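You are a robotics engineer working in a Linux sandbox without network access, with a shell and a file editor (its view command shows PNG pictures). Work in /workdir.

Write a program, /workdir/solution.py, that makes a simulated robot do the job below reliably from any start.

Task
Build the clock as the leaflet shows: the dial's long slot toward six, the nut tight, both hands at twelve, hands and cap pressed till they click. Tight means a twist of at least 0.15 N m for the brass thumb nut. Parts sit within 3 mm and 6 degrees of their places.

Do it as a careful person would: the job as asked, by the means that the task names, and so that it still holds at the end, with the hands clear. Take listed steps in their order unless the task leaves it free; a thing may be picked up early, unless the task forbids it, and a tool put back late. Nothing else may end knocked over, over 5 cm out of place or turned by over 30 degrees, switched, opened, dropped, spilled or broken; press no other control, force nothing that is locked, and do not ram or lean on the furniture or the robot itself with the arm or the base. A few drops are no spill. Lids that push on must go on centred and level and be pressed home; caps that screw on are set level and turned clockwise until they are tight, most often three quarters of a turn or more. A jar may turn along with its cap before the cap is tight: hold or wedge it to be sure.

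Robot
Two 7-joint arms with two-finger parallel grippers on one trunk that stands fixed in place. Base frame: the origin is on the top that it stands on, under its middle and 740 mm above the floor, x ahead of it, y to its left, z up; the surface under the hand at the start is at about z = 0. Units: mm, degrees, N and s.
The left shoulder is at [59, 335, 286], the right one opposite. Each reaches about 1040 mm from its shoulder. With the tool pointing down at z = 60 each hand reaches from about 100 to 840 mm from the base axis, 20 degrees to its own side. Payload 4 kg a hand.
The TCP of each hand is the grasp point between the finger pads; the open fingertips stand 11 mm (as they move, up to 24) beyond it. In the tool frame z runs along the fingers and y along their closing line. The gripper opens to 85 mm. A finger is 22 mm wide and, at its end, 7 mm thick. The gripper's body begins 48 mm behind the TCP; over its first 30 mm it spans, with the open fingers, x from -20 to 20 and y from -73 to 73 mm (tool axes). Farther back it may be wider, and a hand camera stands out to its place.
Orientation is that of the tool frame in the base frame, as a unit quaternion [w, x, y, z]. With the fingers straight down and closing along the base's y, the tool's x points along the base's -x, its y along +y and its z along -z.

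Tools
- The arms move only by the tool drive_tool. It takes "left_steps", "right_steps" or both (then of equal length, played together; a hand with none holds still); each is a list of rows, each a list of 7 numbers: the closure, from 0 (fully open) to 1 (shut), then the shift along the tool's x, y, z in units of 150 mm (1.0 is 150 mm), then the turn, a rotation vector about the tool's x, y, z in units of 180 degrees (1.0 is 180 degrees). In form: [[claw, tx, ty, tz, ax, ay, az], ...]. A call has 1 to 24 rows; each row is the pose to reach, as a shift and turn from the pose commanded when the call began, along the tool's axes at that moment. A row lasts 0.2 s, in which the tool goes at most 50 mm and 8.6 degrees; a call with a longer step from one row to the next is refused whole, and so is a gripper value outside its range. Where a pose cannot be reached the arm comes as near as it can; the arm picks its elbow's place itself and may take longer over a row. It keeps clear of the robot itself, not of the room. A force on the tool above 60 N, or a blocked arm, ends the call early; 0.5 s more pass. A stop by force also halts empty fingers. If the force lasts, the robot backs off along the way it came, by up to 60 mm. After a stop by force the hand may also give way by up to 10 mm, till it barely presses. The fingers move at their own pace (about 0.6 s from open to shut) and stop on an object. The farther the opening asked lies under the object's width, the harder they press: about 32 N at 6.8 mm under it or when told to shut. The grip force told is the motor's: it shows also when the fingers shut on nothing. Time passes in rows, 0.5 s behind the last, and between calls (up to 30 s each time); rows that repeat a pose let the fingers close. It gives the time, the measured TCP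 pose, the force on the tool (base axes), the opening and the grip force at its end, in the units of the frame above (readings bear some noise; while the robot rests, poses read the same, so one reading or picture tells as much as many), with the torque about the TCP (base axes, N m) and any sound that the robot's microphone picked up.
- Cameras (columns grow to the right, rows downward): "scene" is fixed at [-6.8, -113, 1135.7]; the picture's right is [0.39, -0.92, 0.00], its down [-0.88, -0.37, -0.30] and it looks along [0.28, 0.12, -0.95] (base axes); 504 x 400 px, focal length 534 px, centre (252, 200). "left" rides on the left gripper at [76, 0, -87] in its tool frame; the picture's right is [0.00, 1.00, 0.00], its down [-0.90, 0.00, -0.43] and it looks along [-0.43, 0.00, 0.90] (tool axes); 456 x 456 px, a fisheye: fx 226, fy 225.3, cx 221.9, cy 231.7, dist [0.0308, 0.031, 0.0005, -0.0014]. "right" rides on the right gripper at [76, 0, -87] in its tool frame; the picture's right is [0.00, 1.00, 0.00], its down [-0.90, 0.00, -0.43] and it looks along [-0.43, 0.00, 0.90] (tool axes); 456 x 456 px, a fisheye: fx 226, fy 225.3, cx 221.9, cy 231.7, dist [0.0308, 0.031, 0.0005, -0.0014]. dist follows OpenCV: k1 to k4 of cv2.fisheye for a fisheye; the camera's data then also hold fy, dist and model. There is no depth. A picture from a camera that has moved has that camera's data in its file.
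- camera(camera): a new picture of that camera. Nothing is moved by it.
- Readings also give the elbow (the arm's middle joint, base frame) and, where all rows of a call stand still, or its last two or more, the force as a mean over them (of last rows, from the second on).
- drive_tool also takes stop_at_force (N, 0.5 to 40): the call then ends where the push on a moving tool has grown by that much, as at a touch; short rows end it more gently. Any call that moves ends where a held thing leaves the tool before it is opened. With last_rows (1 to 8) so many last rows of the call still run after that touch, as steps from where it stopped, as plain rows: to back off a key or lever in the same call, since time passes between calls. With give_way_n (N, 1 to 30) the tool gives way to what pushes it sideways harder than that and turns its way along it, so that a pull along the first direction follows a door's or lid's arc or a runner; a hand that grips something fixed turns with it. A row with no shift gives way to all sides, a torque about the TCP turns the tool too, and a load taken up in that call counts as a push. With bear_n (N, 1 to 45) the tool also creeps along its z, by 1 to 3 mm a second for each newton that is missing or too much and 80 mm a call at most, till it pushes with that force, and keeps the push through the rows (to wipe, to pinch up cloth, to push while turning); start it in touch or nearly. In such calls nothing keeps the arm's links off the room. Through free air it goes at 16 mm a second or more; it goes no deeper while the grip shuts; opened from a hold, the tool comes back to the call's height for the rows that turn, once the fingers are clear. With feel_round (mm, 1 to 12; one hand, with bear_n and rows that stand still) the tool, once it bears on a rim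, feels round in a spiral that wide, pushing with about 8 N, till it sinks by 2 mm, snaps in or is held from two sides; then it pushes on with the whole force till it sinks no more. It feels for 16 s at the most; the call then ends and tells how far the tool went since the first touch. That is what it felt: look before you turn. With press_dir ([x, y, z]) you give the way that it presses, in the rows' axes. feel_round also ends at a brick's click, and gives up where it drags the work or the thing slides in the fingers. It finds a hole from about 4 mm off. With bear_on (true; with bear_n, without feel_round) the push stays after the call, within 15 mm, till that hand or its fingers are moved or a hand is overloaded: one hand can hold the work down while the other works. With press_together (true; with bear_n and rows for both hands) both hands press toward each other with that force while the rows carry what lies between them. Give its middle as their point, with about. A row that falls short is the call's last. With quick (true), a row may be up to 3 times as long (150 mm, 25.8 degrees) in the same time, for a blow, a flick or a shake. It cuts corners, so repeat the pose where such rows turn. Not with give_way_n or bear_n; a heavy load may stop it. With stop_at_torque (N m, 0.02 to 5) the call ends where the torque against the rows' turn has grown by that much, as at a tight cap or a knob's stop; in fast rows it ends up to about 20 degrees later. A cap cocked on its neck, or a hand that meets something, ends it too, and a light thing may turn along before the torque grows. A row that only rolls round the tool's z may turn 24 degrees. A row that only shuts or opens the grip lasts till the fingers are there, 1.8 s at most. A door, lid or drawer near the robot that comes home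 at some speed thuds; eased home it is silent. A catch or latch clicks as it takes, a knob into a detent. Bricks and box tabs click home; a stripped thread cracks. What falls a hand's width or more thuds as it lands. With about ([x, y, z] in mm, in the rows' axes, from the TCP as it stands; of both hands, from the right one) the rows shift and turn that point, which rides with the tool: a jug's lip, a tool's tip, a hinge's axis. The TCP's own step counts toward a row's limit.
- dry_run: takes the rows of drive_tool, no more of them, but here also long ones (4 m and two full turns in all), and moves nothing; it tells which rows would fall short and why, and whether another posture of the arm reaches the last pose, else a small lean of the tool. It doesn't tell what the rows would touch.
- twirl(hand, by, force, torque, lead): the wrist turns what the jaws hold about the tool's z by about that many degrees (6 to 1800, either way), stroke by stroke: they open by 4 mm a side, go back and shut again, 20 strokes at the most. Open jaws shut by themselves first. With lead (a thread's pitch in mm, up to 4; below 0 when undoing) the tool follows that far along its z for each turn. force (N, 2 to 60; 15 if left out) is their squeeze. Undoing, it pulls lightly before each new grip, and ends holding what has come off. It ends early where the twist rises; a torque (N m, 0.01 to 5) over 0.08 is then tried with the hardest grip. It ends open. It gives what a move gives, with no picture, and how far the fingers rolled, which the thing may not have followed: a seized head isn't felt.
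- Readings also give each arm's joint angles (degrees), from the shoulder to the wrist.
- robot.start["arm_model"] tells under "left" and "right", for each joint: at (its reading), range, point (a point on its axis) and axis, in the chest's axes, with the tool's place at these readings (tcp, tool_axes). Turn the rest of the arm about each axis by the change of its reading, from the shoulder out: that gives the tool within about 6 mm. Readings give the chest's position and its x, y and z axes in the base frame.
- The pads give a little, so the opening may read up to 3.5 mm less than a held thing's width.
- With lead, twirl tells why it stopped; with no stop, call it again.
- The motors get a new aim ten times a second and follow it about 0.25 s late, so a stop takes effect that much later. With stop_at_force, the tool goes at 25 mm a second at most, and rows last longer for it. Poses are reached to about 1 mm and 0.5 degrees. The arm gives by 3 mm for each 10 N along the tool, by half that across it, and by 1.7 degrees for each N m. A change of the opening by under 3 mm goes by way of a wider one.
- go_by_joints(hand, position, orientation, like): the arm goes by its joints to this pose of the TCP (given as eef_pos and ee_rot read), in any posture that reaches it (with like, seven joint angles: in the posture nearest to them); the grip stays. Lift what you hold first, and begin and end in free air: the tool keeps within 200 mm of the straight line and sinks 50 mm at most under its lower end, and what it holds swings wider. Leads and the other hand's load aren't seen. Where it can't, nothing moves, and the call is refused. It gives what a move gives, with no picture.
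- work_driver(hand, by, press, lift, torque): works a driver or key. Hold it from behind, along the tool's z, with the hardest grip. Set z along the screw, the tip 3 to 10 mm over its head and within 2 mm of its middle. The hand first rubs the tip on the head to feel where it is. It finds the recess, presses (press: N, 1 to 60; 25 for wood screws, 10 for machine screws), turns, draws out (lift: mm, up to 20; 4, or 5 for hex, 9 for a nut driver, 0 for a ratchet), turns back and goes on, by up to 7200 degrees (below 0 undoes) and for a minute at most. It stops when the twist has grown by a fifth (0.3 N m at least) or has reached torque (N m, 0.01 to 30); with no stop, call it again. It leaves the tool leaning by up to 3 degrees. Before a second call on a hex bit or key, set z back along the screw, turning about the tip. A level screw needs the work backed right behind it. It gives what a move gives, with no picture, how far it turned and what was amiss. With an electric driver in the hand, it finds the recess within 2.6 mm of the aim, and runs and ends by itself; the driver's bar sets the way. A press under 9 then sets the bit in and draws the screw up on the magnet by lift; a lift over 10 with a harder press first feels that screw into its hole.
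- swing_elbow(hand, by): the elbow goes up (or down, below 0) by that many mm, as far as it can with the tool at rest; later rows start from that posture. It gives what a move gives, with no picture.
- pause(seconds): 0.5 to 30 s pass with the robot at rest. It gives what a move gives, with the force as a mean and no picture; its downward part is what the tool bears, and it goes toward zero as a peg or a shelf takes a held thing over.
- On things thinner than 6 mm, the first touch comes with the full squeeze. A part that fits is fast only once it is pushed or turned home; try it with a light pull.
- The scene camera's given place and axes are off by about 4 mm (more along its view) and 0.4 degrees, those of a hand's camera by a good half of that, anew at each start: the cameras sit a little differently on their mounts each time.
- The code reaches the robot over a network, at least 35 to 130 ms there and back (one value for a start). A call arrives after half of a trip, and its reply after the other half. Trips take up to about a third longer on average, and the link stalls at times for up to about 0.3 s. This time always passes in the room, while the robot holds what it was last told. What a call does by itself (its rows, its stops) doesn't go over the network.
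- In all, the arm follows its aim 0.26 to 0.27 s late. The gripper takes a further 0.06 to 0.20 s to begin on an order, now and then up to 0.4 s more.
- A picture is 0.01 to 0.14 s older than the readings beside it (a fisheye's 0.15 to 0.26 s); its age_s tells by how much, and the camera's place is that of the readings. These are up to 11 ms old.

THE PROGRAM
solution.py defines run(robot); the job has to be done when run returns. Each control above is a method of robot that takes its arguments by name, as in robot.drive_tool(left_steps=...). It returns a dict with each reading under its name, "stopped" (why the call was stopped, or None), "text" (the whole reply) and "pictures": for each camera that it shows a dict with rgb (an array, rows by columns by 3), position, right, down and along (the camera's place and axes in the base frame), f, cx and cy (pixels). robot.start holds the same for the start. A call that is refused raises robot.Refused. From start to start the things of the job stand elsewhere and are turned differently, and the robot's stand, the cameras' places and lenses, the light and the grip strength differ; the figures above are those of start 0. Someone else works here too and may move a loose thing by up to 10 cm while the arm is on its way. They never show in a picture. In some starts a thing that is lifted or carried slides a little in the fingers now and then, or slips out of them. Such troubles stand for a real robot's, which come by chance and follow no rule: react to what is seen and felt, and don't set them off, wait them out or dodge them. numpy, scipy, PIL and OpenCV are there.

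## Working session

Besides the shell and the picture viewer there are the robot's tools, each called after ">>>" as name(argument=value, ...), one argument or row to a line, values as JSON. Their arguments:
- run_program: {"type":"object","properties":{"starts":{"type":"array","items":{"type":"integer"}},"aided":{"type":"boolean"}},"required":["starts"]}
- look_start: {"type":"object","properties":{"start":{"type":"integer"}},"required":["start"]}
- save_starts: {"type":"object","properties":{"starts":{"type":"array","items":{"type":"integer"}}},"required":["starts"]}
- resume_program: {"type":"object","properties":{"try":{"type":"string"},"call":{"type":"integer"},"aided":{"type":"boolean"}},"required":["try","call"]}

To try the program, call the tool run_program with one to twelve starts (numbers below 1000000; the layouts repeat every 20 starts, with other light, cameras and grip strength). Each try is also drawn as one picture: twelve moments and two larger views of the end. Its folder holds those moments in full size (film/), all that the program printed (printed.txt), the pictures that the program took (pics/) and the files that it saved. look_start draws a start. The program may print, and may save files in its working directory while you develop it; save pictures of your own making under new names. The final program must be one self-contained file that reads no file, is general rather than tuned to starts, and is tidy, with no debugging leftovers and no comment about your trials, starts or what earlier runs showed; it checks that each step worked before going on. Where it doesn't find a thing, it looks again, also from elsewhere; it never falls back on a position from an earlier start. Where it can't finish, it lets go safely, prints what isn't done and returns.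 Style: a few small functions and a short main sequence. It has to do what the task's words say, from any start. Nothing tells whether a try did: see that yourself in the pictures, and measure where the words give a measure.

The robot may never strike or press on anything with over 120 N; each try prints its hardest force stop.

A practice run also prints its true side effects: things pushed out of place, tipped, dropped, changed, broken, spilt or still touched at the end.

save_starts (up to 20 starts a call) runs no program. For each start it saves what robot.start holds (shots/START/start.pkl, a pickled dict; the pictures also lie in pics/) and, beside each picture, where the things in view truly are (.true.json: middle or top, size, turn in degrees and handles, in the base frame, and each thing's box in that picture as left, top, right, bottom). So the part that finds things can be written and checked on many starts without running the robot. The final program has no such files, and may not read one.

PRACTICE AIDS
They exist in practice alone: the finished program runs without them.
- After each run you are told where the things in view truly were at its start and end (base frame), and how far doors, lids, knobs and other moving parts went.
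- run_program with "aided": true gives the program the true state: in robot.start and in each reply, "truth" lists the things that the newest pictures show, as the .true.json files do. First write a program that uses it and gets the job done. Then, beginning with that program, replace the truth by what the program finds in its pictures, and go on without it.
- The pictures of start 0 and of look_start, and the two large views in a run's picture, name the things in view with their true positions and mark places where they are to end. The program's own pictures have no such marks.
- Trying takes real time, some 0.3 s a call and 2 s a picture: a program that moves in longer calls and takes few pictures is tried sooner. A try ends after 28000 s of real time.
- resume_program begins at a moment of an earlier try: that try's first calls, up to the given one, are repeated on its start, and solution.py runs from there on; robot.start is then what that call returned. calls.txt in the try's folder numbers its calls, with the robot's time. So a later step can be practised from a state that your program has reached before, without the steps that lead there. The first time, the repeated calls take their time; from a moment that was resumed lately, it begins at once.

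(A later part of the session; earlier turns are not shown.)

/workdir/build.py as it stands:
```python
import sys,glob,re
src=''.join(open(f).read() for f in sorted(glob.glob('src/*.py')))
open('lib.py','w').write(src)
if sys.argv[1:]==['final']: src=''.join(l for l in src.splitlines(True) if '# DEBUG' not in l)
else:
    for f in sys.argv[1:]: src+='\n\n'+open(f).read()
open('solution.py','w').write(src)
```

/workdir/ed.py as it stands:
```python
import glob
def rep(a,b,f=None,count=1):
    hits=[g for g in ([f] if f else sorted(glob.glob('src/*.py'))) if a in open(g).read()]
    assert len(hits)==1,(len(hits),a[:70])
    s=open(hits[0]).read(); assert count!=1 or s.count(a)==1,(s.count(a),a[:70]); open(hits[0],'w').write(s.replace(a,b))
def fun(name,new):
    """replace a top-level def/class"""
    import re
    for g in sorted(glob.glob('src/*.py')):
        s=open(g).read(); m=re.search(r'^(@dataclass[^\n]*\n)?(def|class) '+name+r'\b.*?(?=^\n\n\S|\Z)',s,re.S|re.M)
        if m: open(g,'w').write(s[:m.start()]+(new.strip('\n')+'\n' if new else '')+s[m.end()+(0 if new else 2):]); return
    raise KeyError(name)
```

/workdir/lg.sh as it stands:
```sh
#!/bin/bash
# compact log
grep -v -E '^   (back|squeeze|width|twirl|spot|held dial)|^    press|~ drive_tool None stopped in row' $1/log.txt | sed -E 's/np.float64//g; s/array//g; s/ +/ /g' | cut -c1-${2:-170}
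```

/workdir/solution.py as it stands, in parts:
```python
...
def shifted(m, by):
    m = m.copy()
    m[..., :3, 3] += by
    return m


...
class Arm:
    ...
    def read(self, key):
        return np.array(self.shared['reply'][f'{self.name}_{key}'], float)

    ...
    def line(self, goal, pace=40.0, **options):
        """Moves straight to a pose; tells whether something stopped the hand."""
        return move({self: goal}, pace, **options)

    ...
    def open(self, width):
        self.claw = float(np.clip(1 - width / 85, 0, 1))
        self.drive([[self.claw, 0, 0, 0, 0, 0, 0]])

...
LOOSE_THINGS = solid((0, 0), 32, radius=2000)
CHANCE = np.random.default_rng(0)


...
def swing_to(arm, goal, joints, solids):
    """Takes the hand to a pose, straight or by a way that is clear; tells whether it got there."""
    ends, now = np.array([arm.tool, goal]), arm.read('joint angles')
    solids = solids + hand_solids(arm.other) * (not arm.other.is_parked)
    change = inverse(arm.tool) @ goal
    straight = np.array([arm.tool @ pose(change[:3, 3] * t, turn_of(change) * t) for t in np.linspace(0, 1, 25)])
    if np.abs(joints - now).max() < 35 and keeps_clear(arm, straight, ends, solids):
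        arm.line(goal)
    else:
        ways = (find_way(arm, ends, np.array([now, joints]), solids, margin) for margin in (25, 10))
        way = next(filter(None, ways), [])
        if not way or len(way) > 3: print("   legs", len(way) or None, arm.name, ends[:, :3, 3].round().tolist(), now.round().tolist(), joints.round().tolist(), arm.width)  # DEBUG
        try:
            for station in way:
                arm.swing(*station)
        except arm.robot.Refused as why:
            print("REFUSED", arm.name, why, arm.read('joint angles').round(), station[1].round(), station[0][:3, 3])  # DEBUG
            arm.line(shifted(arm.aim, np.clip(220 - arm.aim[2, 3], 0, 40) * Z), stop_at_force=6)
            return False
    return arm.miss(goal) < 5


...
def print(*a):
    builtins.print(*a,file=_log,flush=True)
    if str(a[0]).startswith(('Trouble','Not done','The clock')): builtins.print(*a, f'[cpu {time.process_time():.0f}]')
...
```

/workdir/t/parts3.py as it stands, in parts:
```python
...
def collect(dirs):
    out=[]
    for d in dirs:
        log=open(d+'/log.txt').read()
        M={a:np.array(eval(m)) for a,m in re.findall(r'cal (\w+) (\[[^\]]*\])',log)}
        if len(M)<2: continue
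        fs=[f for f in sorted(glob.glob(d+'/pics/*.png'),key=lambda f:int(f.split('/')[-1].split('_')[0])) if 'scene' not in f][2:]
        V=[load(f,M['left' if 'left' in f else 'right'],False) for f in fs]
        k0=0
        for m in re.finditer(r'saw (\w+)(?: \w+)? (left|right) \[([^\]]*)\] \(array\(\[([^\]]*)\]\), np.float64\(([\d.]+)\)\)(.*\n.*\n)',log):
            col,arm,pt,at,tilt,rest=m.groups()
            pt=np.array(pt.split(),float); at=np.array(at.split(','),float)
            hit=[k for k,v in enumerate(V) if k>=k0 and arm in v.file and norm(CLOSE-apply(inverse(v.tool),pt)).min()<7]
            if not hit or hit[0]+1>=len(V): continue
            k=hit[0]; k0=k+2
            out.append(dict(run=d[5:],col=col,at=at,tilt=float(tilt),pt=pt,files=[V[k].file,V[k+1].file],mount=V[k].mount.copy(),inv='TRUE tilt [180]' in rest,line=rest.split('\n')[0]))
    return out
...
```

>>> run_program(
  starts=[3,5,8,11,14,18],
  aided=true,
)

```text
start 3: the program ran to its end; ended at 799 s after 335 calls; force stops 0; side effects: none; picture: runs/071_start3/film.png
truly, at the start (base frame, mm): oak clock back middle [364.0, -130.0, 33.0], turned -90.0 degrees; orange glass bead middle [285.0, 20.0, 10.0], turned 171.0 degrees; green glass bead middle [211.0, 302.0, 10.0], turned 0.0 degrees; green glass bead middle [402.0, 289.0, 10.0], turned -163.0 degrees; blue glass bead middle [298.0, 297.0, 10.0], turned -129.0 degrees; green glass bead middle [493.0, 83.0, 10.0], turned 169.0 degrees; green glass bead middle [482.0, 46.0, 10.0], turned -18.0 degrees; blue glass bead middle [387.0, 155.0, 19.0], turned 113.0 degrees; green glass bead middle [139.0, 97.0, 10.0], turned -29.0 degrees; green glass bead middle [347.0, 309.0, 10.0], turned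 102.0 degrees; blue glass bead middle [430.0, 39.0, 10.0], turned 26.0 degrees; green glass bead middle [175.0, -102.0, 10.0], turned 9.0 degrees; green glass bead middle [178.0, -36.0, 10.0], turned -46.0 degrees; sand dollar dial middle [415.0, -437.0, 38.0], turned -89.0 degrees; brass thumb nut middle [354.0, -319.0, 17.0], turned 67.0 degrees; short hour hand middle [140.0, -456.0, 3.0], turned -47.0 degrees
truly, at the end (base frame, mm): oak clock back middle [364.0, -130.0, 33.0], turned -90.0 degrees; orange glass bead middle [230.0, 0.0, 10.0], turned -54.0 degrees; green glass bead middle [211.0, 302.0, 10.0], turned 0.0 degrees; green glass bead middle [402.0, 289.0, 10.0], turned -163.0 degrees; blue glass bead middle [298.0, 297.0, 10.0], turned -129.0 degrees; green glass bead middle [493.0, 83.0, 10.0], turned 169.0 degrees; green glass bead middle [482.0, 46.0, 10.0], turned -18.0 degrees; blue glass bead middle [387.0, 155.0, 19.0], turned 113.0 degrees; green glass bead middle [139.0, 97.0, 10.0], turned -29.0 degrees; green glass bead middle [347.0, 309.0, 10.0], turned 102.0 degrees; blue glass bead middle [430.0, 39.0, 10.0], turned 26.0 degrees; green glass bead middle [175.0, -102.0, 10.0], turned 9.0 degrees; green glass bead middle [178.0, -36.0, 10.0], turned -46.0 degrees; sand dollar dial middle [415.0, -437.0, 38.0], turned -90.0 degrees; brass thumb nut middle [354.0, -318.0, 17.0], turned 67.0 degrees; short hour hand middle [140.0, -456.0, 3.0], turned -47.0 degrees
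[('orange glass bead', 0)] 361.5
Trouble: the cap is not in the fingers. [cpu 107]
Trouble: the cap is not in the fingers. [cpu 129]
[] 788.2

start 5: the program ran to its end; ended at 616 s after 261 calls; force stops 0; side effects: none; picture: runs/071_start5/film.png
truly, at the start (base frame, mm): oak clock back middle [314.0, -46.0, 33.0], turned -90.0 degrees; orange glass bead middle [141.0, 257.0, 10.0], turned 162.0 degrees; green glass bead middle [266.0, 383.0, 10.0], turned 86.0 degrees; green glass bead middle [152.0, 307.0, 10.0], turned -87.0 degrees; blue glass bead middle [468.0, 160.0, 9.0], turned -109.0 degrees; green glass bead middle [154.0, 373.0, 10.0], turned -138.0 degrees; green glass bead middle [362.0, 442.0, 10.0], turned 63.0 degrees; blue glass bead middle [417.0, 398.0, 10.0], turned 68.0 degrees; green glass bead middle [369.0, 387.0, 10.0], turned -175.0 degrees; green glass bead middle [141.0, 136.0, 10.0], turned -57.0 degrees; blue glass bead middle [275.0, 120.0, 10.0], turned 93.0 degrees; green glass bead middle [146.0, 73.0, 10.0], turned -81.0 degrees; green glass bead middle [159.0, 198.0, 10.0], turned -90.0 degrees; sand dollar dial middle [363.0, -345.0, 38.0], turned -90.0 degrees; brass thumb nut middle [292.0, -259.0, 17.0], turned 22.0 degrees; short hour hand middle [250.0, -396.0, 15.0], turned -164.0 degrees
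truly, at the end (base frame, mm): oak clock back middle [314.0, -46.0, 33.0], turned -90.0 degrees; orange glass bead middle [411.0, 100.0, 10.0], turned 88.0 degrees; green glass bead middle [266.0, 383.0, 10.0], turned 86.0 degrees; green glass bead middle [152.0, 307.0, 10.0], turned -87.0 degrees; blue glass bead middle [468.0, 160.0, 9.0], turned -109.0 degrees; green glass bead middle [154.0, 373.0, 10.0], turned -138.0 degrees; blue glass bead middle [417.0, 398.0, 10.0], turned 68.0 degrees; green glass bead middle [369.0, 387.0, 10.0], turned -175.0 degrees; green glass bead middle [141.0, 136.0, 10.0], turned -57.0 degrees; blue glass bead middle [275.0, 120.0, 10.0], turned 93.0 degrees; green glass bead middle [146.0, 73.0, 10.0], turned -81.0 degrees; green glass bead middle [159.0, 198.0, 10.0], turned -90.0 degrees; sand dollar dial middle [363.0, -345.0, 38.0], turned -90.0 degrees; brass thumb nut middle [292.0, -259.0, 17.0], turned 22.0 degrees; short hour hand middle [250.0, -396.0, 15.0], turned -164.0 degrees; long minute hand middle [75.0, -227.0, 3.0], turned 112.0 degrees
[('orange glass bead', 0)] 361.1
[] 603.9

start 8: the program ran to its end; ended at 555 s after 244 calls; force stops 0; side effects: none; picture: runs/071_start8/film.png
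truly, at the start (base frame, mm): oak clock back middle [261.0, -144.0, 33.0], turned -93.0 degrees; orange glass bead middle [239.0, 284.0, 9.0], turned 172.0 degrees; green glass bead middle [289.0, 283.0, 10.0], turned -111.0 degrees; green glass bead middle [270.0, 20.0, 9.0], turned -166.0 degrees; blue glass bead middle [406.0, 249.0, 9.0], turned 72.0 degrees; green glass bead middle [129.0, 226.0, 10.0], turned -9.0 degrees; green glass bead middle [-17.0, 175.0, 10.0], turned -58.0 degrees; blue glass bead middle [202.0, 21.0, 9.0], turned 170.0 degrees; green glass bead middle [275.0, 331.0, 10.0], turned 162.0 degrees; green glass bead middle [79.0, 72.0, 10.0], turned 172.0 degrees; blue glass bead middle [178.0, 337.0, 10.0], turned 9.0 degrees; green glass bead middle [155.0, 289.0, 10.0], turned 178.0 degrees; green glass bead middle [106.0, 17.0, 10.0], turned 3.0 degrees; sand dollar dial middle [313.0, -445.0, 38.0], turned -90.0 degrees; brass thumb nut middle [307.0, -353.0, 17.0], turned -4.0 degrees; short hour hand middle [196.0, -580.0, 3.0], turned -61.0 degrees
truly, at the end (base frame, mm): oak clock back middle [261.0, -144.0, 33.0], turned -93.0 degrees; orange glass bead middle [350.0, 0.0, 10.0], turned -16.0 degrees; green glass bead middle [289.0, 283.0, 10.0], turned -111.0 degrees; green glass bead middle [270.0, 20.0, 9.0], turned -166.0 degrees; blue glass bead middle [406.0, 249.0, 9.0], turned 72.0 degrees; green glass bead middle [129.0, 226.0, 10.0], turned -9.0 degrees; green glass bead middle [-17.0, 175.0, 10.0], turned -58.0 degrees; blue glass bead middle [202.0, 21.0, 9.0], turned 170.0 degrees; green glass bead middle [275.0, 331.0, 10.0], turned 162.0 degrees; green glass bead middle [79.0, 72.0, 10.0], turned 172.0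 degrees; green glass bead middle [106.0, 17.0, 10.0], turned 3.0 degrees; sand dollar dial middle [313.0, -445.0, 38.0], turned -90.0 degrees; brass thumb nut middle [307.0, -353.0, 17.0], turned -4.0 degrees; short hour hand middle [196.0, -580.0, 3.0], turned -61.0 degrees; long minute hand middle [187.0, -388.0, 15.0], turned -172.0 degrees; brass centre cap middle [370.0, -260.0, 6.0], turned 53.0 degrees
[('orange glass bead', 1)] 331.4
[] 544.4

start 11: the program ran to its end; ended at 612 s after 268 calls; force stops 0; side effects: none; picture: runs/071_start11/film.png
truly, at the start (base frame, mm): oak clock back middle [364.0, -80.0, 33.0], turned -90.0 degrees; orange glass bead middle [402.0, 68.0, 10.0], turned 1.0 degrees; green glass bead middle [364.0, 70.0, 10.0], turned 140.0 degrees; green glass bead middle [323.0, 317.0, 10.0], turned 179.0 degrees; blue glass bead middle [490.0, 365.0, 10.0], turned -179.0 degrees; green glass bead middle [243.0, 94.0, 10.0], turned -166.0 degrees; green glass bead middle [389.0, 392.0, 10.0], turned -113.0 degrees; blue glass bead middle [119.0, 248.0, 10.0], turned -75.0 degrees; green glass bead middle [277.0, 347.0, 10.0], turned 145.0 degrees; green glass bead middle [494.0, 230.0, 10.0], turned -159.0 degrees; blue glass bead middle [207.0, 248.0, 10.0], turned 107.0 degrees; green glass bead middle [496.0, 162.0, 10.0], turned -142.0 degrees; green glass bead middle [185.0, 20.0, 10.0], turned 18.0 degrees; sand dollar dial middle [408.0, -387.0, 38.0], turned -88.0 degrees; brass thumb nut middle [462.0, -287.0, 17.0], turned -55.0 degrees; short hour hand middle [320.0, -562.0, 3.0], turned 86.0 degrees
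truly, at the end (base frame, mm): oak clock back middle [364.0, -80.0, 33.0], turned -90.0 degrees; orange glass bead middle [229.0, 40.0, 10.0], turned -136.0 degrees; green glass bead middle [364.0, 70.0, 10.0], turned 140.0 degrees; green glass bead middle [323.0, 317.0, 10.0], turned 179.0 degrees; blue glass bead middle [490.0, 365.0, 10.0], turned -179.0 degrees; green glass bead middle [243.0, 94.0, 10.0], turned -166.0 degrees; green glass bead middle [389.0, 392.0, 10.0], turned -113.0 degrees; blue glass bead middle [119.0, 248.0, 10.0], turned -75.0 degrees; green glass bead middle [277.0, 347.0, 10.0], turned 145.0 degrees; green glass bead middle [494.0, 230.0, 10.0], turned -159.0 degrees; blue glass bead middle [207.0, 248.0, 10.0], turned 107.0 degrees; green glass bead middle [496.0, 162.0, 10.0], turned -142.0 degrees; green glass bead middle [185.0, 20.0, 10.0], turned 18.0 degrees; sand dollar dial middle [408.0, -387.0, 38.0], turned -88.0 degrees; brass thumb nut middle [462.0, -287.0, 17.0], turned -55.0 degrees; short hour hand middle [320.0, -562.0, 3.0], turned 86.0 degrees
[('orange glass bead', 0)] 373.2
[('brass centre cap', 1)] 601.7

start 14: the program ran to its end; ended at 898 s after 391 calls; force stops 0; side effects: none; picture: runs/071_start14/film.png
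truly, at the start (base frame, mm): oak clock back middle [364.0, -130.0, 33.0], turned -90.0 degrees; orange glass bead middle [193.0, 267.0, 10.0], turned 32.0 degrees; green glass bead middle [355.0, 25.0, 10.0], turned 34.0 degrees; green glass bead middle [226.0, 23.0, 10.0], turned -3.0 degrees; blue glass bead middle [414.0, 281.0, 10.0], turned -48.0 degrees; green glass bead middle [218.0, 201.0, 10.0], turned -91.0 degrees; green glass bead middle [187.0, 118.0, 10.0], turned 38.0 degrees; blue glass bead middle [336.0, 287.0, 10.0], turned 140.0 degrees; green glass bead middle [492.0, 242.0, 10.0], turned -48.0 degrees; green glass bead middle [465.0, 32.0, 9.0], turned -179.0 degrees; blue glass bead middle [198.0, -81.0, 10.0], turned -104.0 degrees; green glass bead middle [127.0, 18.0, 10.0], turned 129.0 degrees; green glass bead middle [259.0, 282.0, 10.0], turned 81.0 degrees; sand dollar dial middle [414.0, -441.0, 38.0], turned -90.0 degrees; brass thumb nut middle [459.0, -316.0, 17.0], turned 9.0 degrees; short hour hand middle [85.0, -480.0, 3.0], turned 54.0 degrees
truly, at the end (base frame, mm): oak clock back middle [364.0, -130.0, 33.0], turned -90.0 degrees; orange glass bead middle [231.0, 0.0, 10.0], turned 99.0 degrees; green glass bead middle [355.0, 25.0, 10.0], turned 34.0 degrees; green glass bead middle [226.0, 23.0, 10.0], turned -3.0 degrees; blue glass bead middle [414.0, 281.0, 10.0], turned -48.0 degrees; green glass bead middle [218.0, 201.0, 10.0], turned -91.0 degrees; green glass bead middle [187.0, 118.0, 10.0], turned 38.0 degrees; blue glass bead middle [336.0, 287.0, 10.0], turned 140.0 degrees; green glass bead middle [492.0, 242.0, 10.0], turned -48.0 degrees; green glass bead middle [465.0, 32.0, 9.0], turned -179.0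 degrees; blue glass bead middle [198.0, -81.0, 10.0], turned -104.0 degrees; green glass bead middle [127.0, 18.0, 10.0], turned 129.0 degrees; green glass bead middle [259.0, 282.0, 10.0], turned 81.0 degrees; sand dollar dial middle [414.0, -441.0, 38.0], turned -90.0 degrees; brass thumb nut middle [459.0, -316.0, 17.0], turned 9.0 degrees; long minute hand middle [187.0, -358.0, 3.0], turned 155.0 degrees
Trouble: the right hand cannot get there. [cpu 36]
Trouble: the orange bead is not in the fingers. [cpu 64]
[('orange glass bead', 0)] 598.9
[] 887.2

start 18: the program ran to its end; ended at 610 s after 269 calls; force stops 0; side effects: none; picture: runs/071_start18/film.png
truly, at the start (base frame, mm): oak clock back middle [364.0, -30.0, 33.0], turned -90.0 degrees; orange glass bead middle [211.0, 333.0, 10.0], turned 99.0 degrees; green glass bead middle [200.0, 240.0, 10.0], turned -179.0 degrees; green glass bead middle [121.0, 10.0, 10.0], turned 141.0 degrees; blue glass bead middle [512.0, 209.0, 9.0], turned -86.0 degrees; green glass bead middle [352.0, 124.0, 10.0], turned 79.0 degrees; green glass bead middle [155.0, 160.0, 10.0], turned 32.0 degrees; blue glass bead middle [148.0, 344.0, 10.0], turned 89.0 degrees; green glass bead middle [299.0, 126.0, 10.0], turned -26.0 degrees; green glass bead middle [308.0, 384.0, 10.0], turned -129.0 degrees; blue glass bead middle [438.0, 125.0, 10.0], turned -38.0 degrees; green glass bead middle [482.0, 137.0, 10.0], turned -145.0 degrees; green glass bead middle [329.0, 255.0, 19.0], turned 116.0 degrees; sand dollar dial middle [414.0, -328.0, 38.0], turned -87.0 degrees; brass thumb nut middle [391.0, -212.0, 17.0], turned -166.0 degrees; short hour hand middle [259.0, -414.0, 15.0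], turned -77.0 degrees
truly, at the end (base frame, mm): oak clock back middle [364.0, -30.0, 33.0], turned -90.0 degrees; orange glass bead middle [209.0, 82.0, 10.0], turned 120.0 degrees; green glass bead middle [200.0, 240.0, 10.0], turned -179.0 degrees; green glass bead middle [121.0, 10.0, 10.0], turned 141.0 degrees; green glass bead middle [352.0, 124.0, 10.0], turned 79.0 degrees; green glass bead middle [155.0, 160.0, 10.0], turned 32.0 degrees; blue glass bead middle [148.0, 344.0, 10.0], turned 89.0 degrees; green glass bead middle [305.0, 125.0, 10.0], turned -27.0 degrees; green glass bead middle [308.0, 384.0, 10.0], turned -129.0 degrees; green glass bead middle [482.0, 137.0, 10.0], turned -145.0 degrees; green glass bead middle [329.0, 255.0, 19.0], turned 116.0 degrees; sand dollar dial middle [414.0, -328.0, 38.0], turned -87.0 degrees; brass thumb nut middle [391.0, -212.0, 17.0], turned -166.0 degrees; short hour hand middle [259.0, -414.0, 15.0], turned -77.0 degrees; long minute hand middle [311.0, -240.0, 15.0], turned -173.0 degrees; brass centre cap middle [190.0, 21.0, 6.0], turned -69.0 degrees
[('orange glass bead', 0)] 377.5
[] 599.0
```

```bash
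cd /workdir; for s in 3 5 8 11 14 18; do echo "--- $s"; bash lg.sh runs/071_start$s 190 | tail -n +4 | sed -E 's/ saw (orange bead|cap) (left|right) \[[^]]*\] \(\(//; s/\) \[\(.*//; s/ \[\(.*//; s/ yaw.*//; s/ (left|right)//' | tr '\n' ';' | cut -c1-1700; echo; done
```

```text
--- 3
 TRUE tilt [0] mine 0.0; pick lean 35.0; down [223.3 -6.7 10.3] tilt 90.0 lean 55.0;[227.2, -7.3, 8.2]), (94.0); ends [0.99, 0.84]; TRUE tilt [93] mine 92.0; FORCED; pick lean 33.0; down [190. 20. 1.5] tilt 0.0 lean 55.0;[190.4, 20.2, 3.9]), (0.0); TRUE tilt [180] mine 180.0; pick lean 45.0; down [198.2 64.7 10.3] tilt 90.0 lean 45.0;[197.7, 64.8, 8.7]), (89.0); ends [0.94, 0.74]; TRUE tilt [90] mine 89.0; pick lean 37.0; down [231.7 1.1 5.7] tilt 12.0 lean 43.0;[230.1, 0.4, 1. ]), (0.0); TRUE tilt [0] mine 0.0; pick lean 0.0; down [230. 0. 1.5] tilt 0.0 lean 0.0; saw cap [ 453. -130. 28.] None;[ 303.9, -458.5, 11.3]), (0.0); TRUE tilt [] mine 0.0; pick lean 35.0;Trouble: the cap is not in the fingers.;[ 309.1, -448.5, 11.9]), (0.0); TRUE tilt [] mine 0.0; pick lean 35.0;Trouble: the cap is not in the fingers.;[ 280.9, -392.3, 12.4]), (0.0); TRUE tilt [] mine 0.0; pick lean 35.0; down [184.1 60. 13.9] tilt 90.0 lean 55.0;[205.8, 60.1, 2.7]), (0.0); TRUE tilt [] mine 180.0; pick lean 45.0; down [195.7 61.5 10.9] tilt 90.0 lean 45.0;[180.3, 61.6, 2.7]), (0.0); TRUE tilt [] mine 180.0; pick lean 35.0; down [195.9 60. 10.9] tilt 90.0 lean 55.0;[210. , 59.3, -0.5]), (0.0); TRUE tilt [] mine 0.0; pick lean 0.0; down [190. 60. 1.5] tilt 0.0 lean 0.0;

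--- 5
 TRUE tilt [0] mine 0.0; pick lean 55.0; down [418.2 104.7 10.3] tilt 90.0 lean 38.0;[414.9, 108.3, 9.5]), (91.0); ends [0.99, 0.81]; TRUE tilt [90] mine 89.0; FORCED; pick lean 1.0; down [351. 123.8 4.9] tilt 25.0 lean 65.0;[350.9, 123.5, 3.8]), (0.0); TRUE tilt [180] mine 180.0; pick lean 35.0; down [385.3 108.2 10.3] tilt 90.0 lean 55.0;[387.1, 109.7, 9.3]), (90.0); ends [0.94, 0.61]; TRUE tilt [93] mine 90.0; pick lean 37.0; down [409.5 102. 3.2] tilt 12.0 lean 43.0;[409.6, 102.4, 0.6]), (0.0); TRUE tilt [0] mine 0.0; pick lean 0.0; down [410. 100. 1.5] tilt 0.0 lean 0.0;[ 208. , -327.9, 11.5]), (0.0); TRUE tilt [] mine 0.0; pick lean 45.0; down [328.5 114.3 10.9] tilt 90.0 lean 45.0;[328.4, 114.5, 6.8]), (89.0); ends [0.92, 0.75]; TRUE tilt [] mine 91.0; FORCED; pick lean 34.0; down [370.4 101.5 3.3] tilt 15.0 lean 40.0;[370.6, 102. , 2.6]), (0.0); TRUE tilt [] mine 180.0; pick lean 25.0; down [331.5 125.7 10.9] tilt 90.0 lean 65.0;[330.2, 132. , 0. ]), (0.0); TRUE tilt [] mine 0.0; pick lean 0.0; down [330. 120. 1.5] tilt 0.0 lean 0.0;

--- 8
 ends [0.85, 0.72]; TRUE tilt [93] mine 95.0;[237.1, 274.8, 8.8]), (90.0); ends [0.83, 0.71]; TRUE tilt [93] mine 91.0; FORCED; pick lean 44.0; down [350. 0. 1.5] tilt 0.0 lean 45.0;[351. , -1.4, 3.5]), (0.0); TRUE tilt [180] mine 180.0; pick lean 35.0; down [365.3 8.2 10.3] tilt 90.0 lean 55.0;[365.9, 7.6, 9.3]), (92.0); ends [0.82, 0.68]; TRUE tilt [90] mine 90.0; pick lean 15.0; down [349.8 4. 4.9] tilt 25.0 lean 66.0;[350.4, 9. , 1.1]), (0.0); TRUE tilt [0] mine 0.0; pick lean 0.0; down [350. 0. 1.5] tilt 0.0 lean 0.0;[ 144.3, -389.7, 11.5]), (0.0); TRUE tilt [] mine 0.0; pick lean 55.0; down [ 372.9 -265.1 10.9] tilt 90.0 lean 35.0;[ 368.2, -256.9, 6.5]), (87.0); ends [0.62, 0.42]; TRUE tilt [] mine 86.0; FORCED; pick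 lean 39.0;REFUSED it found no way there; nothing moved [ 73. 46. 17. 105. -128. 15. -56.] [ 73. 44. 0. 80. 9. 46. -101.] [ 275. -246.4 116.3];REFUSED it found no way there; nothing moved [ 65. 40. 6. 103. -118. 6. -61.] [ 85. 47. 33. 69. -46. 58. -86.] [ 248.4 -324.4 179.8]; down [ 369.3 -258.6 3.3] tilt 15.0 lean 40.0;[ 370.3, -255.9, -1.2]), (0.0); TRUE tilt [] mine 0.0; pick lean 0.0; down [ 370. -260. 1.5] tilt 0.0 lean 0.0;

--- 11
 TRUE tilt [0] mine 0.0; pick lean 35.0; down [456.7 53.3 10.3] tilt 90.0 lean 55.0;[458.7, 57.7, 8.8]), (88.0); ends [0.97, 0.77]; TRUE tilt [90] mine 89.0; FORCED; pick lean 1.0; down [467.2 42.8 4.9] tilt 25.0 lean 65.0;[466.5, 43.6, 2.9]), (0.0); TRUE tilt [180] mine 180.0; pick lean 35.0;REFUSED it found no way there; nothing moved [ 61. 43. -1. 105. 66. 37. 55.] [ 83. 51. 16. 95. 60. 51. -134.] [454. 84.3 118.5]; down [447.6 70.9 10.3] tilt 90.0 lean 55.0;[448.1, 71. , 8. ]), (87.0); ends [0.88, 0.68]; TRUE tilt [90] mine 91.0; pick lean 38.0; down [231.5 41.4 3.2] tilt 12.0 lean 43.0;[230.8, 42.1, 1.3]), (0.0); TRUE tilt [0] mine 0.0; pick lean 0.0; down [230. 40. 1.5] tilt 0.0 lean 0.0;[ 244.7, -453.8, 11.6]), (0.0); TRUE tilt [] mine 0.0; pick lean 45.0; down [170. -65.9 10.9] tilt 90.0 lean 45.0;[160.8, -65.2, 7.6]), (92.0); ends [0.92, 0.67]; TRUE tilt [] mine 91.0; FORCED; pick lean 19.0; down [171.1 61. 5.8] tilt 15.0 lean 55.0;[173.6, 60.8, 2.8]), (0.0); TRUE tilt [180] mine 180.0; pick lean 45.0; down [174.2 -55.8 10.9] tilt 90.0 lean 45.0;[179.7, -50.2, 1.5]), (0.0); TRUE tilt [0] mine 0.0; pick lean 0.0; down [170. -60. 1.5] tilt 0.0 lean 0.0;

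--- 14
 TRUE tilt [0] mine 0.0; pick lean 35.0;REFUSED it found no way there; nothing moved [ 72. 41. 0. 110. -117. 12. -48.] [ 62. 46. -0. 101. -82. 47. 19.] [131.4 272.2 122.2];REFUSED it found no way there; nothing moved [ 56. 39. -24. 109. -106. -4. -53.] [ -7. 61. -61. 120. -9. 28. 106.] [201.8 48.1 119.2];REFUSED it found no way there; nothing moved [ 44. 40. -42. 106. -114. -16. -41.] [ 30. 49. -33. 82. -41. 64. 58.] [202.8 229. 246.7];REFUSED it found no way there; nothing moved [ 38. 39. -52. 104. -121. -23. -33.] [-10. 68. -56. 115. 3. 44. 113.] [204.5 -28.4 69.2];REFUSED it found no way there; nothing moved [ 35. 38. -58. 102. -126. -28. -29.] [ 53. 38. -0. 100. -63. 28. -66.] [320.6 231.6 139. ];REFUSED it found no way there; nothing moved [ 35. 38. -57. 102. -126. -28. -29.] [ 14. 52. -50. 108. -55. 23. 27.] [231.2 216.7 179.5];REFUSED it found no way there; nothing moved [ 35. 38. -57. 102. -126. -28. -29.] [ 31. 44. -18. 93. -61. 49. -86.] [309.9 233.2 200.1];REFUSED it found no way there; nothing moved [ 35. 38. -57. 102. -126. -28. -29.] [ 57. 32. 23. 134. -84. 56. -139.] [182.7 43.4 123. ];Trouble: the hand cannot get there.;REFUSED it found no way there; nothing moved [ 35. 38. -57. 102. -126. -28. -29.] [ 45. 35. -0. 131. -84. 34. -25.] [197. 48. 72.7];REFUSED it found no way there; nothing moved [ 35. 38. -57. 102. -126. -28. -29.] [ 33. 38. -20. 97. -55. 56. -3.] [221.8 195.9 228.7];REFUSED it found no way there; nothing moved [ 35. 38. -57. 102. -126. -28. -29.] [ 33. 30. -24. 108. -70. 33. -31.] [238.9 220.5 239.3];REFUSED it found no way there; nothing moved [ 35. 38. -57. 102. -126. -28. -29.] [ 19. 42. -38. 103. -51. 39. -7.] [245.2 198. 214. ];REFUSED

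--- 18
 TRUE tilt [0] mine 0.0; pick lean 45.0; down [181.8 55.3 10.3] tilt 90.0 lean 45.0;[181.7, 57.5, 10. ]), (91.0); ends [0.85, 0.72]; TRUE tilt [93] mine 92.0; FORCED; pick lean 36.0; down [191.1 61.7 3.2] tilt 12.0 lean 43.0;[191.3, 61.2, 3. ]), (0.0); TRUE tilt [180] mine 180.0; pick lean 35.0; down [196.7 66.7 10.3] tilt 90.0 lean 55.0;[184.8, 53.5, 7.8]), (85.0); ends [0.79, 0.92]; TRUE tilt [93] mine 93.0; pick lean 41.0; down [190. 60. 4.] tilt 0.0 lean 55.0;[190.3, 59.6, 1.1]), (0.0); TRUE tilt [0] mine 0.0; pick lean 0.0; down [210. 80. 1.5] tilt 0.0 lean 0.0;[ 276.7, -255.3, 12.3]), (0.0); TRUE tilt [] mine 0.0; pick lean 45.0; down [188.5 14.3 10.9] tilt 90.0 lean 45.0;[188.4, 14.8, 6.4]), (88.0); ends [0.98, 0.71]; TRUE tilt [] mine 90.0; FORCED; pick lean 35.0; down [270. 120. 4.] tilt 0.0 lean 55.0;[251.1, 124.2, 6.7]), (89.0); ends [0.86, 0.62]; TRUE tilt [] mine 89.0; pick lean 34.0; down [190. 38.5 3.3] tilt 15.0 lean 40.0;[189. , 37. , 0.1]), (0.0); TRUE tilt [] mine 0.0; pick lean 0.0; down [190. 20. 1.5] tilt 0.0 lean 0.0;
```

```bash
cd /workdir && bash lg.sh runs/071_start14 200 | sed -n 4,50p | sed 's/it found no way there; nothing moved//'; grep -c REFUSED runs/0[56]*/log.txt | grep -v ":0" | tr '\n' ' '; grep -n "go_by_joints" runs/071_start14/calls.txt | sed -n 18,30p | cut -c1-250
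```

```text
 TRUE tilt [0] mine 0.0
 pick right lean 35.0 yaw 90.0 cost 6.8
REFUSED right  [ 72. 41. 0. 110. -117. 12. -48.] [ 62. 46. -0. 101. -82. 47. 19.] [131.4 272.2 122.2]
REFUSED right  [ 56. 39. -24. 109. -106. -4. -53.] [ -7. 61. -61. 120. -9. 28. 106.] [201.8 48.1 119.2]
REFUSED right  [ 44. 40. -42. 106. -114. -16. -41.] [ 30. 49. -33. 82. -41. 64. 58.] [202.8 229. 246.7]
REFUSED right  [ 38. 39. -52. 104. -121. -23. -33.] [-10. 68. -56. 115. 3. 44. 113.] [204.5 -28.4 69.2]
REFUSED right  [ 35. 38. -58. 102. -126. -28. -29.] [ 53. 38. -0. 100. -63. 28. -66.] [320.6 231.6 139. ]
REFUSED right  [ 35. 38. -57. 102. -126. -28. -29.] [ 14. 52. -50. 108. -55. 23. 27.] [231.2 216.7 179.5]
REFUSED right  [ 35. 38. -57. 102. -126. -28. -29.] [ 31. 44. -18. 93. -61. 49. -86.] [309.9 233.2 200.1]
REFUSED right  [ 35. 38. -57. 102. -126. -28. -29.] [ 57. 32. 23. 134. -84. 56. -139.] [182.7 43.4 123. ]
Trouble: the right hand cannot get there.
REFUSED right  [ 35. 38. -57. 102. -126. -28. -29.] [ 45. 35. -0. 131. -84. 34. -25.] [197. 48. 72.7]
REFUSED right  [ 35. 38. -57. 102. -126. -28. -29.] [ 33. 38. -20. 97. -55. 56. -3.] [221.8 195.9 228.7]
REFUSED right  [ 35. 38. -57. 102. -126. -28. -29.] [ 33. 30. -24. 108. -70. 33. -31.] [238.9 220.5 239.3]
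REFUSED right  [ 35. 38. -57. 102. -126. -28. -29.] [ 19. 42. -38. 103. -51. 39. -7.] [245.2 198. 214. ]
REFUSED right  [ 35. 38. -57. 102. -126. -28. -29.] [ 45. 41. -0. 112. -47. 49. -36.] [202.1 53.1 72.7]
REFUSED right  [ 35. 38. -57. 102. -126. -28. -29.] [ 32. 25. -28. 105. -40. 54. -2.] [152.6 131.8 255.5]
REFUSED right  [ 35. 38. -57. 102. -126. -28. -29.] [ 26. 66. -42. 82. -40. 39. -14.] [265.5 297.4 119.6]
 down right [190. 60. 1.5] tilt 0.0 lean 35.0
 saw orange bead right [190. 60. 10.] (([188.6, 59.9, 1.3]), (0.0)) [(0.0, 0.87, 0.88), (178.0, 0.9, 0.86), (14.0, 0.66, 0.84), (2.0, 0.88, 0.81)]
 TRUE tilt [0] mine 0.0
 pick right lean 35.0 yaw 120.0 cost 10.9
Trouble: the orange bead is not in the fingers.
 saw orange bead right [139. 146. 10.] (([136.7, 145.3, 0.7]), (0.0)) [(0.0, 0.93, 0.86)]
 TRUE tilt [0] mine 0.0
 pick left lean 35.0 yaw 150.0 cost 6.7
 down left [181.8 55.3 10.3] tilt 90.0 lean 55.0
 saw orange bead left [190. 60. 8.] (([196.1, 64.2, 8.6]), (84.0)) [(0.0, 0.42, 0.71), (91.0, 0.64, 0.83), (84.0, 0.71, 0.82), (23.0, 0.42, 0.78)]
 ends [0.86, 0.9] [(2.0), (2.0)]
 TRUE tilt [93] mine 96.0
 FORCED
 pick left lean 32.0 yaw -160.0 cost 16.4
 down left [191. -18.3 3.2] tilt 12.0 lean 43.0
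 saw orange bead left [190. -20. 8.] (([192.1, -13.5, 3.9]), (0.0)) [(0.0, 0.61, 0.77), (12.0, 0.74, 0.84), (92.0, 0.52, 0.81), (85.0, 0.52, 0.81)]
 TRUE tilt [165] mine 180.0
 pick left lean 45.0 yaw 38.0 cost 13.4
 down left [221.8 -24.7 10.3] tilt 90.0 lean 45.0
 saw orange bead left [230. -20. 8.] (([220.5, -28.9, 10.6]), (96.0)) [(0.0, 0.43, 0.7), (96.0, 0.7, 0.82), (65.0, 0.67, 0.79), (84.0, 0.64, 0.77)]
 ends [0.88, 0.79] [(2.0), (0.0)]
 TRUE tilt [93] mine 95.0
 pick left lean 40.0 yaw 19.0 cost 12.7
 down left [191.7 61.1 3.2] tilt 12.0 lean 43.0
 saw orange bead left [190. 60. 8.] (([193.1, 60.3, 1.3]), (0.0)) [(0.0, 0.82, 0.86), (178.0, 0.87, 0.83), (5.0, 0.83, 0.77), (3.0, 0.86, 0.76)]
 TRUE tilt [0] mine 0.0
 pick right lean 0.0 yaw -90.0 cost 0.0
 down right [230. -0. 1.5] tilt 0.0 lean 0.0
 saw cap right [ 297. -383. 10.] (([ 296.3, -386.1, 11.6]), (0.0)) [(0.0, 1.0, 0.9)]
runs/052_start97/log.txt:4 runs/060_start126/log.txt:1 runs/069_start144/log.txt:2 89:89 171.7 s go_by_joints
90:90 176.0 s go_by_joints
94:94 181.8 s go_by_joints
96:96 186.4 s go_by_joints
98:98 189.2 s go_by_joints
100:100 192.8 s go_by_joints
106:106 200.8 s go_by_joints
108:108 203.7 s go_by_joints
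110:110 209.4 s go_by_joints
112:112 212.2 s go_by_joints
113:113 213.5 s go_by_joints
116:116 241.6 s go_by_joints
117:117 244.0 s go_by_joints
```

```bash
cd /workdir && bash lg.sh runs/069_start144 200 | grep -B3 -A2 REFUSED | sed 's/it found no way there; nothing moved//'; grep -h "legs" runs/069_*/log.txt runs/062_*/log.txt | cut -c1-200 | head -20
```

```text
 saw hour hand right [ 196. -511. 10.] (([ 213.5, -507.5, 0.5]), (0.0)) [(0.0, 0.98, 0.84)]
 faces 1.0 0.75 0.0 [(0.0), (1.0)]
 pick right lean 12.0 yaw -6.0 cost 4.1
REFUSED right  [-88. 38. -68. 132. 47. 57. 161.] [ 77. 18. 39. 135. -10. 47. 2.] [ 192.5 -206.8 124.1]
REFUSED right  [-96. 37. -80. 128. 42. 67. 164.] [ 43. 17. 41. 133. -0. 46. 27.] [ 271. -346.4 136.3]
 held hour hand [-2.5 0.4 -0.4] [-0. -0. 0.] 0.9
 lower [0. 0.] 0.1 (([0.1, 0.3]), ([ 0. , -0.4, -0.3]))
   legs 4 right [[-56.0, -202.0, 68.0], [25.0, -178.0, 67.0]] [139.0, 29.0, -1.0, 134.0, 7.0, 40.0, -106.0] [80.0, 36.0, -0.0, 132.0, -16.0, 47.0, -125.0] 24.9
```

```bash
cd /workdir && cat > /tmp/e.py <<'EOF'
exec(open('ed.py').read())
rep("""            arm.line(shifted(arm.aim, np.clip(220 - arm.aim[2, 3], 0, 40) * Z), stop_at_force=6)
""","""            outward = np.clip(OPEN_AIR - arm.aim[:3, 3], -50, 50)
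            arm.line(shifted(arm.aim, outward if arm.aim[2, 3] > 100 else 50 * Z), stop_at_force=6)
""")
rep("""CHANCE = np.random.default_rng(0)
""","""OPEN_AIR = np.array([300, 0, 220])
CHANCE = np.random.default_rng(0)
""")
EOF
python3 /tmp/e.py; python3 build.py final; awk 'length>120{print FILENAME": "FNR": "$0}' solution.py; python3 -m pyflakes solution.py 2>&1 | head; python3 - <<'EOF'
import ast,re
s=open('/workdir/solution.py').read()
t=ast.parse(s)
names=[n.name for n in ast.walk(t) if isinstance(n,(ast.FunctionDef,ast.ClassDef))]
for n in t.body:
    if isinstance(n,ast.Assign):
        names+=[x.id for tt in n.targets for x in ast.walk(tt) if isinstance(x,ast.Name)]
print([n for n in names if len(re.findall(r'\b'+n+r'\b',s))<2])
print(sorted(((n.end_lineno-n.lineno+1,n.name) for n in ast.walk(t) if isinstance(n,ast.FunctionDef)),reverse=True)[:10], len(s.splitlines()))
EOF
```

```text
solution.py: 467:     """The stations of a short way by the joints that keeps clear, neither straying nor sagging; None if there is none."""
solution.py: 860:     return any(kind.coloured(rgb)[near].mean() > 0.4 for rgb, near in close_ups(views, apply(at, kind.middle), kind.radius))
solution.py: 879:         poses, scores = match(kind, views, apply(guess, kind.centre), leaning_attitudes(kind, bearing(guess[:3, 0])), 14)
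solution.py: 1038:     fits = [fit_pose([view], lambda *at: back_outline(*at, filled), guess, (10, 10, 10, 1, 1, 10), reaches=(6, 4, 2, 1.5))
solution.py: 1318:     """Whether a bead's upper end shows a tiny bright spot, as its dome does; its flat foot shows none, or a broad glare."""
python3.13: No module named pyflakes
['run', '__post_init__']
[(36, 'fit_dial'), (33, 'fit_pose'), (30, 'find_way'), (26, 'fit_nut'), (24, 'which_way_round'), (21, 'silhouette'), (21, 'pick'), (21, 'fit_on_shaft'), (20, 'solids'), (20, 'postures')] 2193
```

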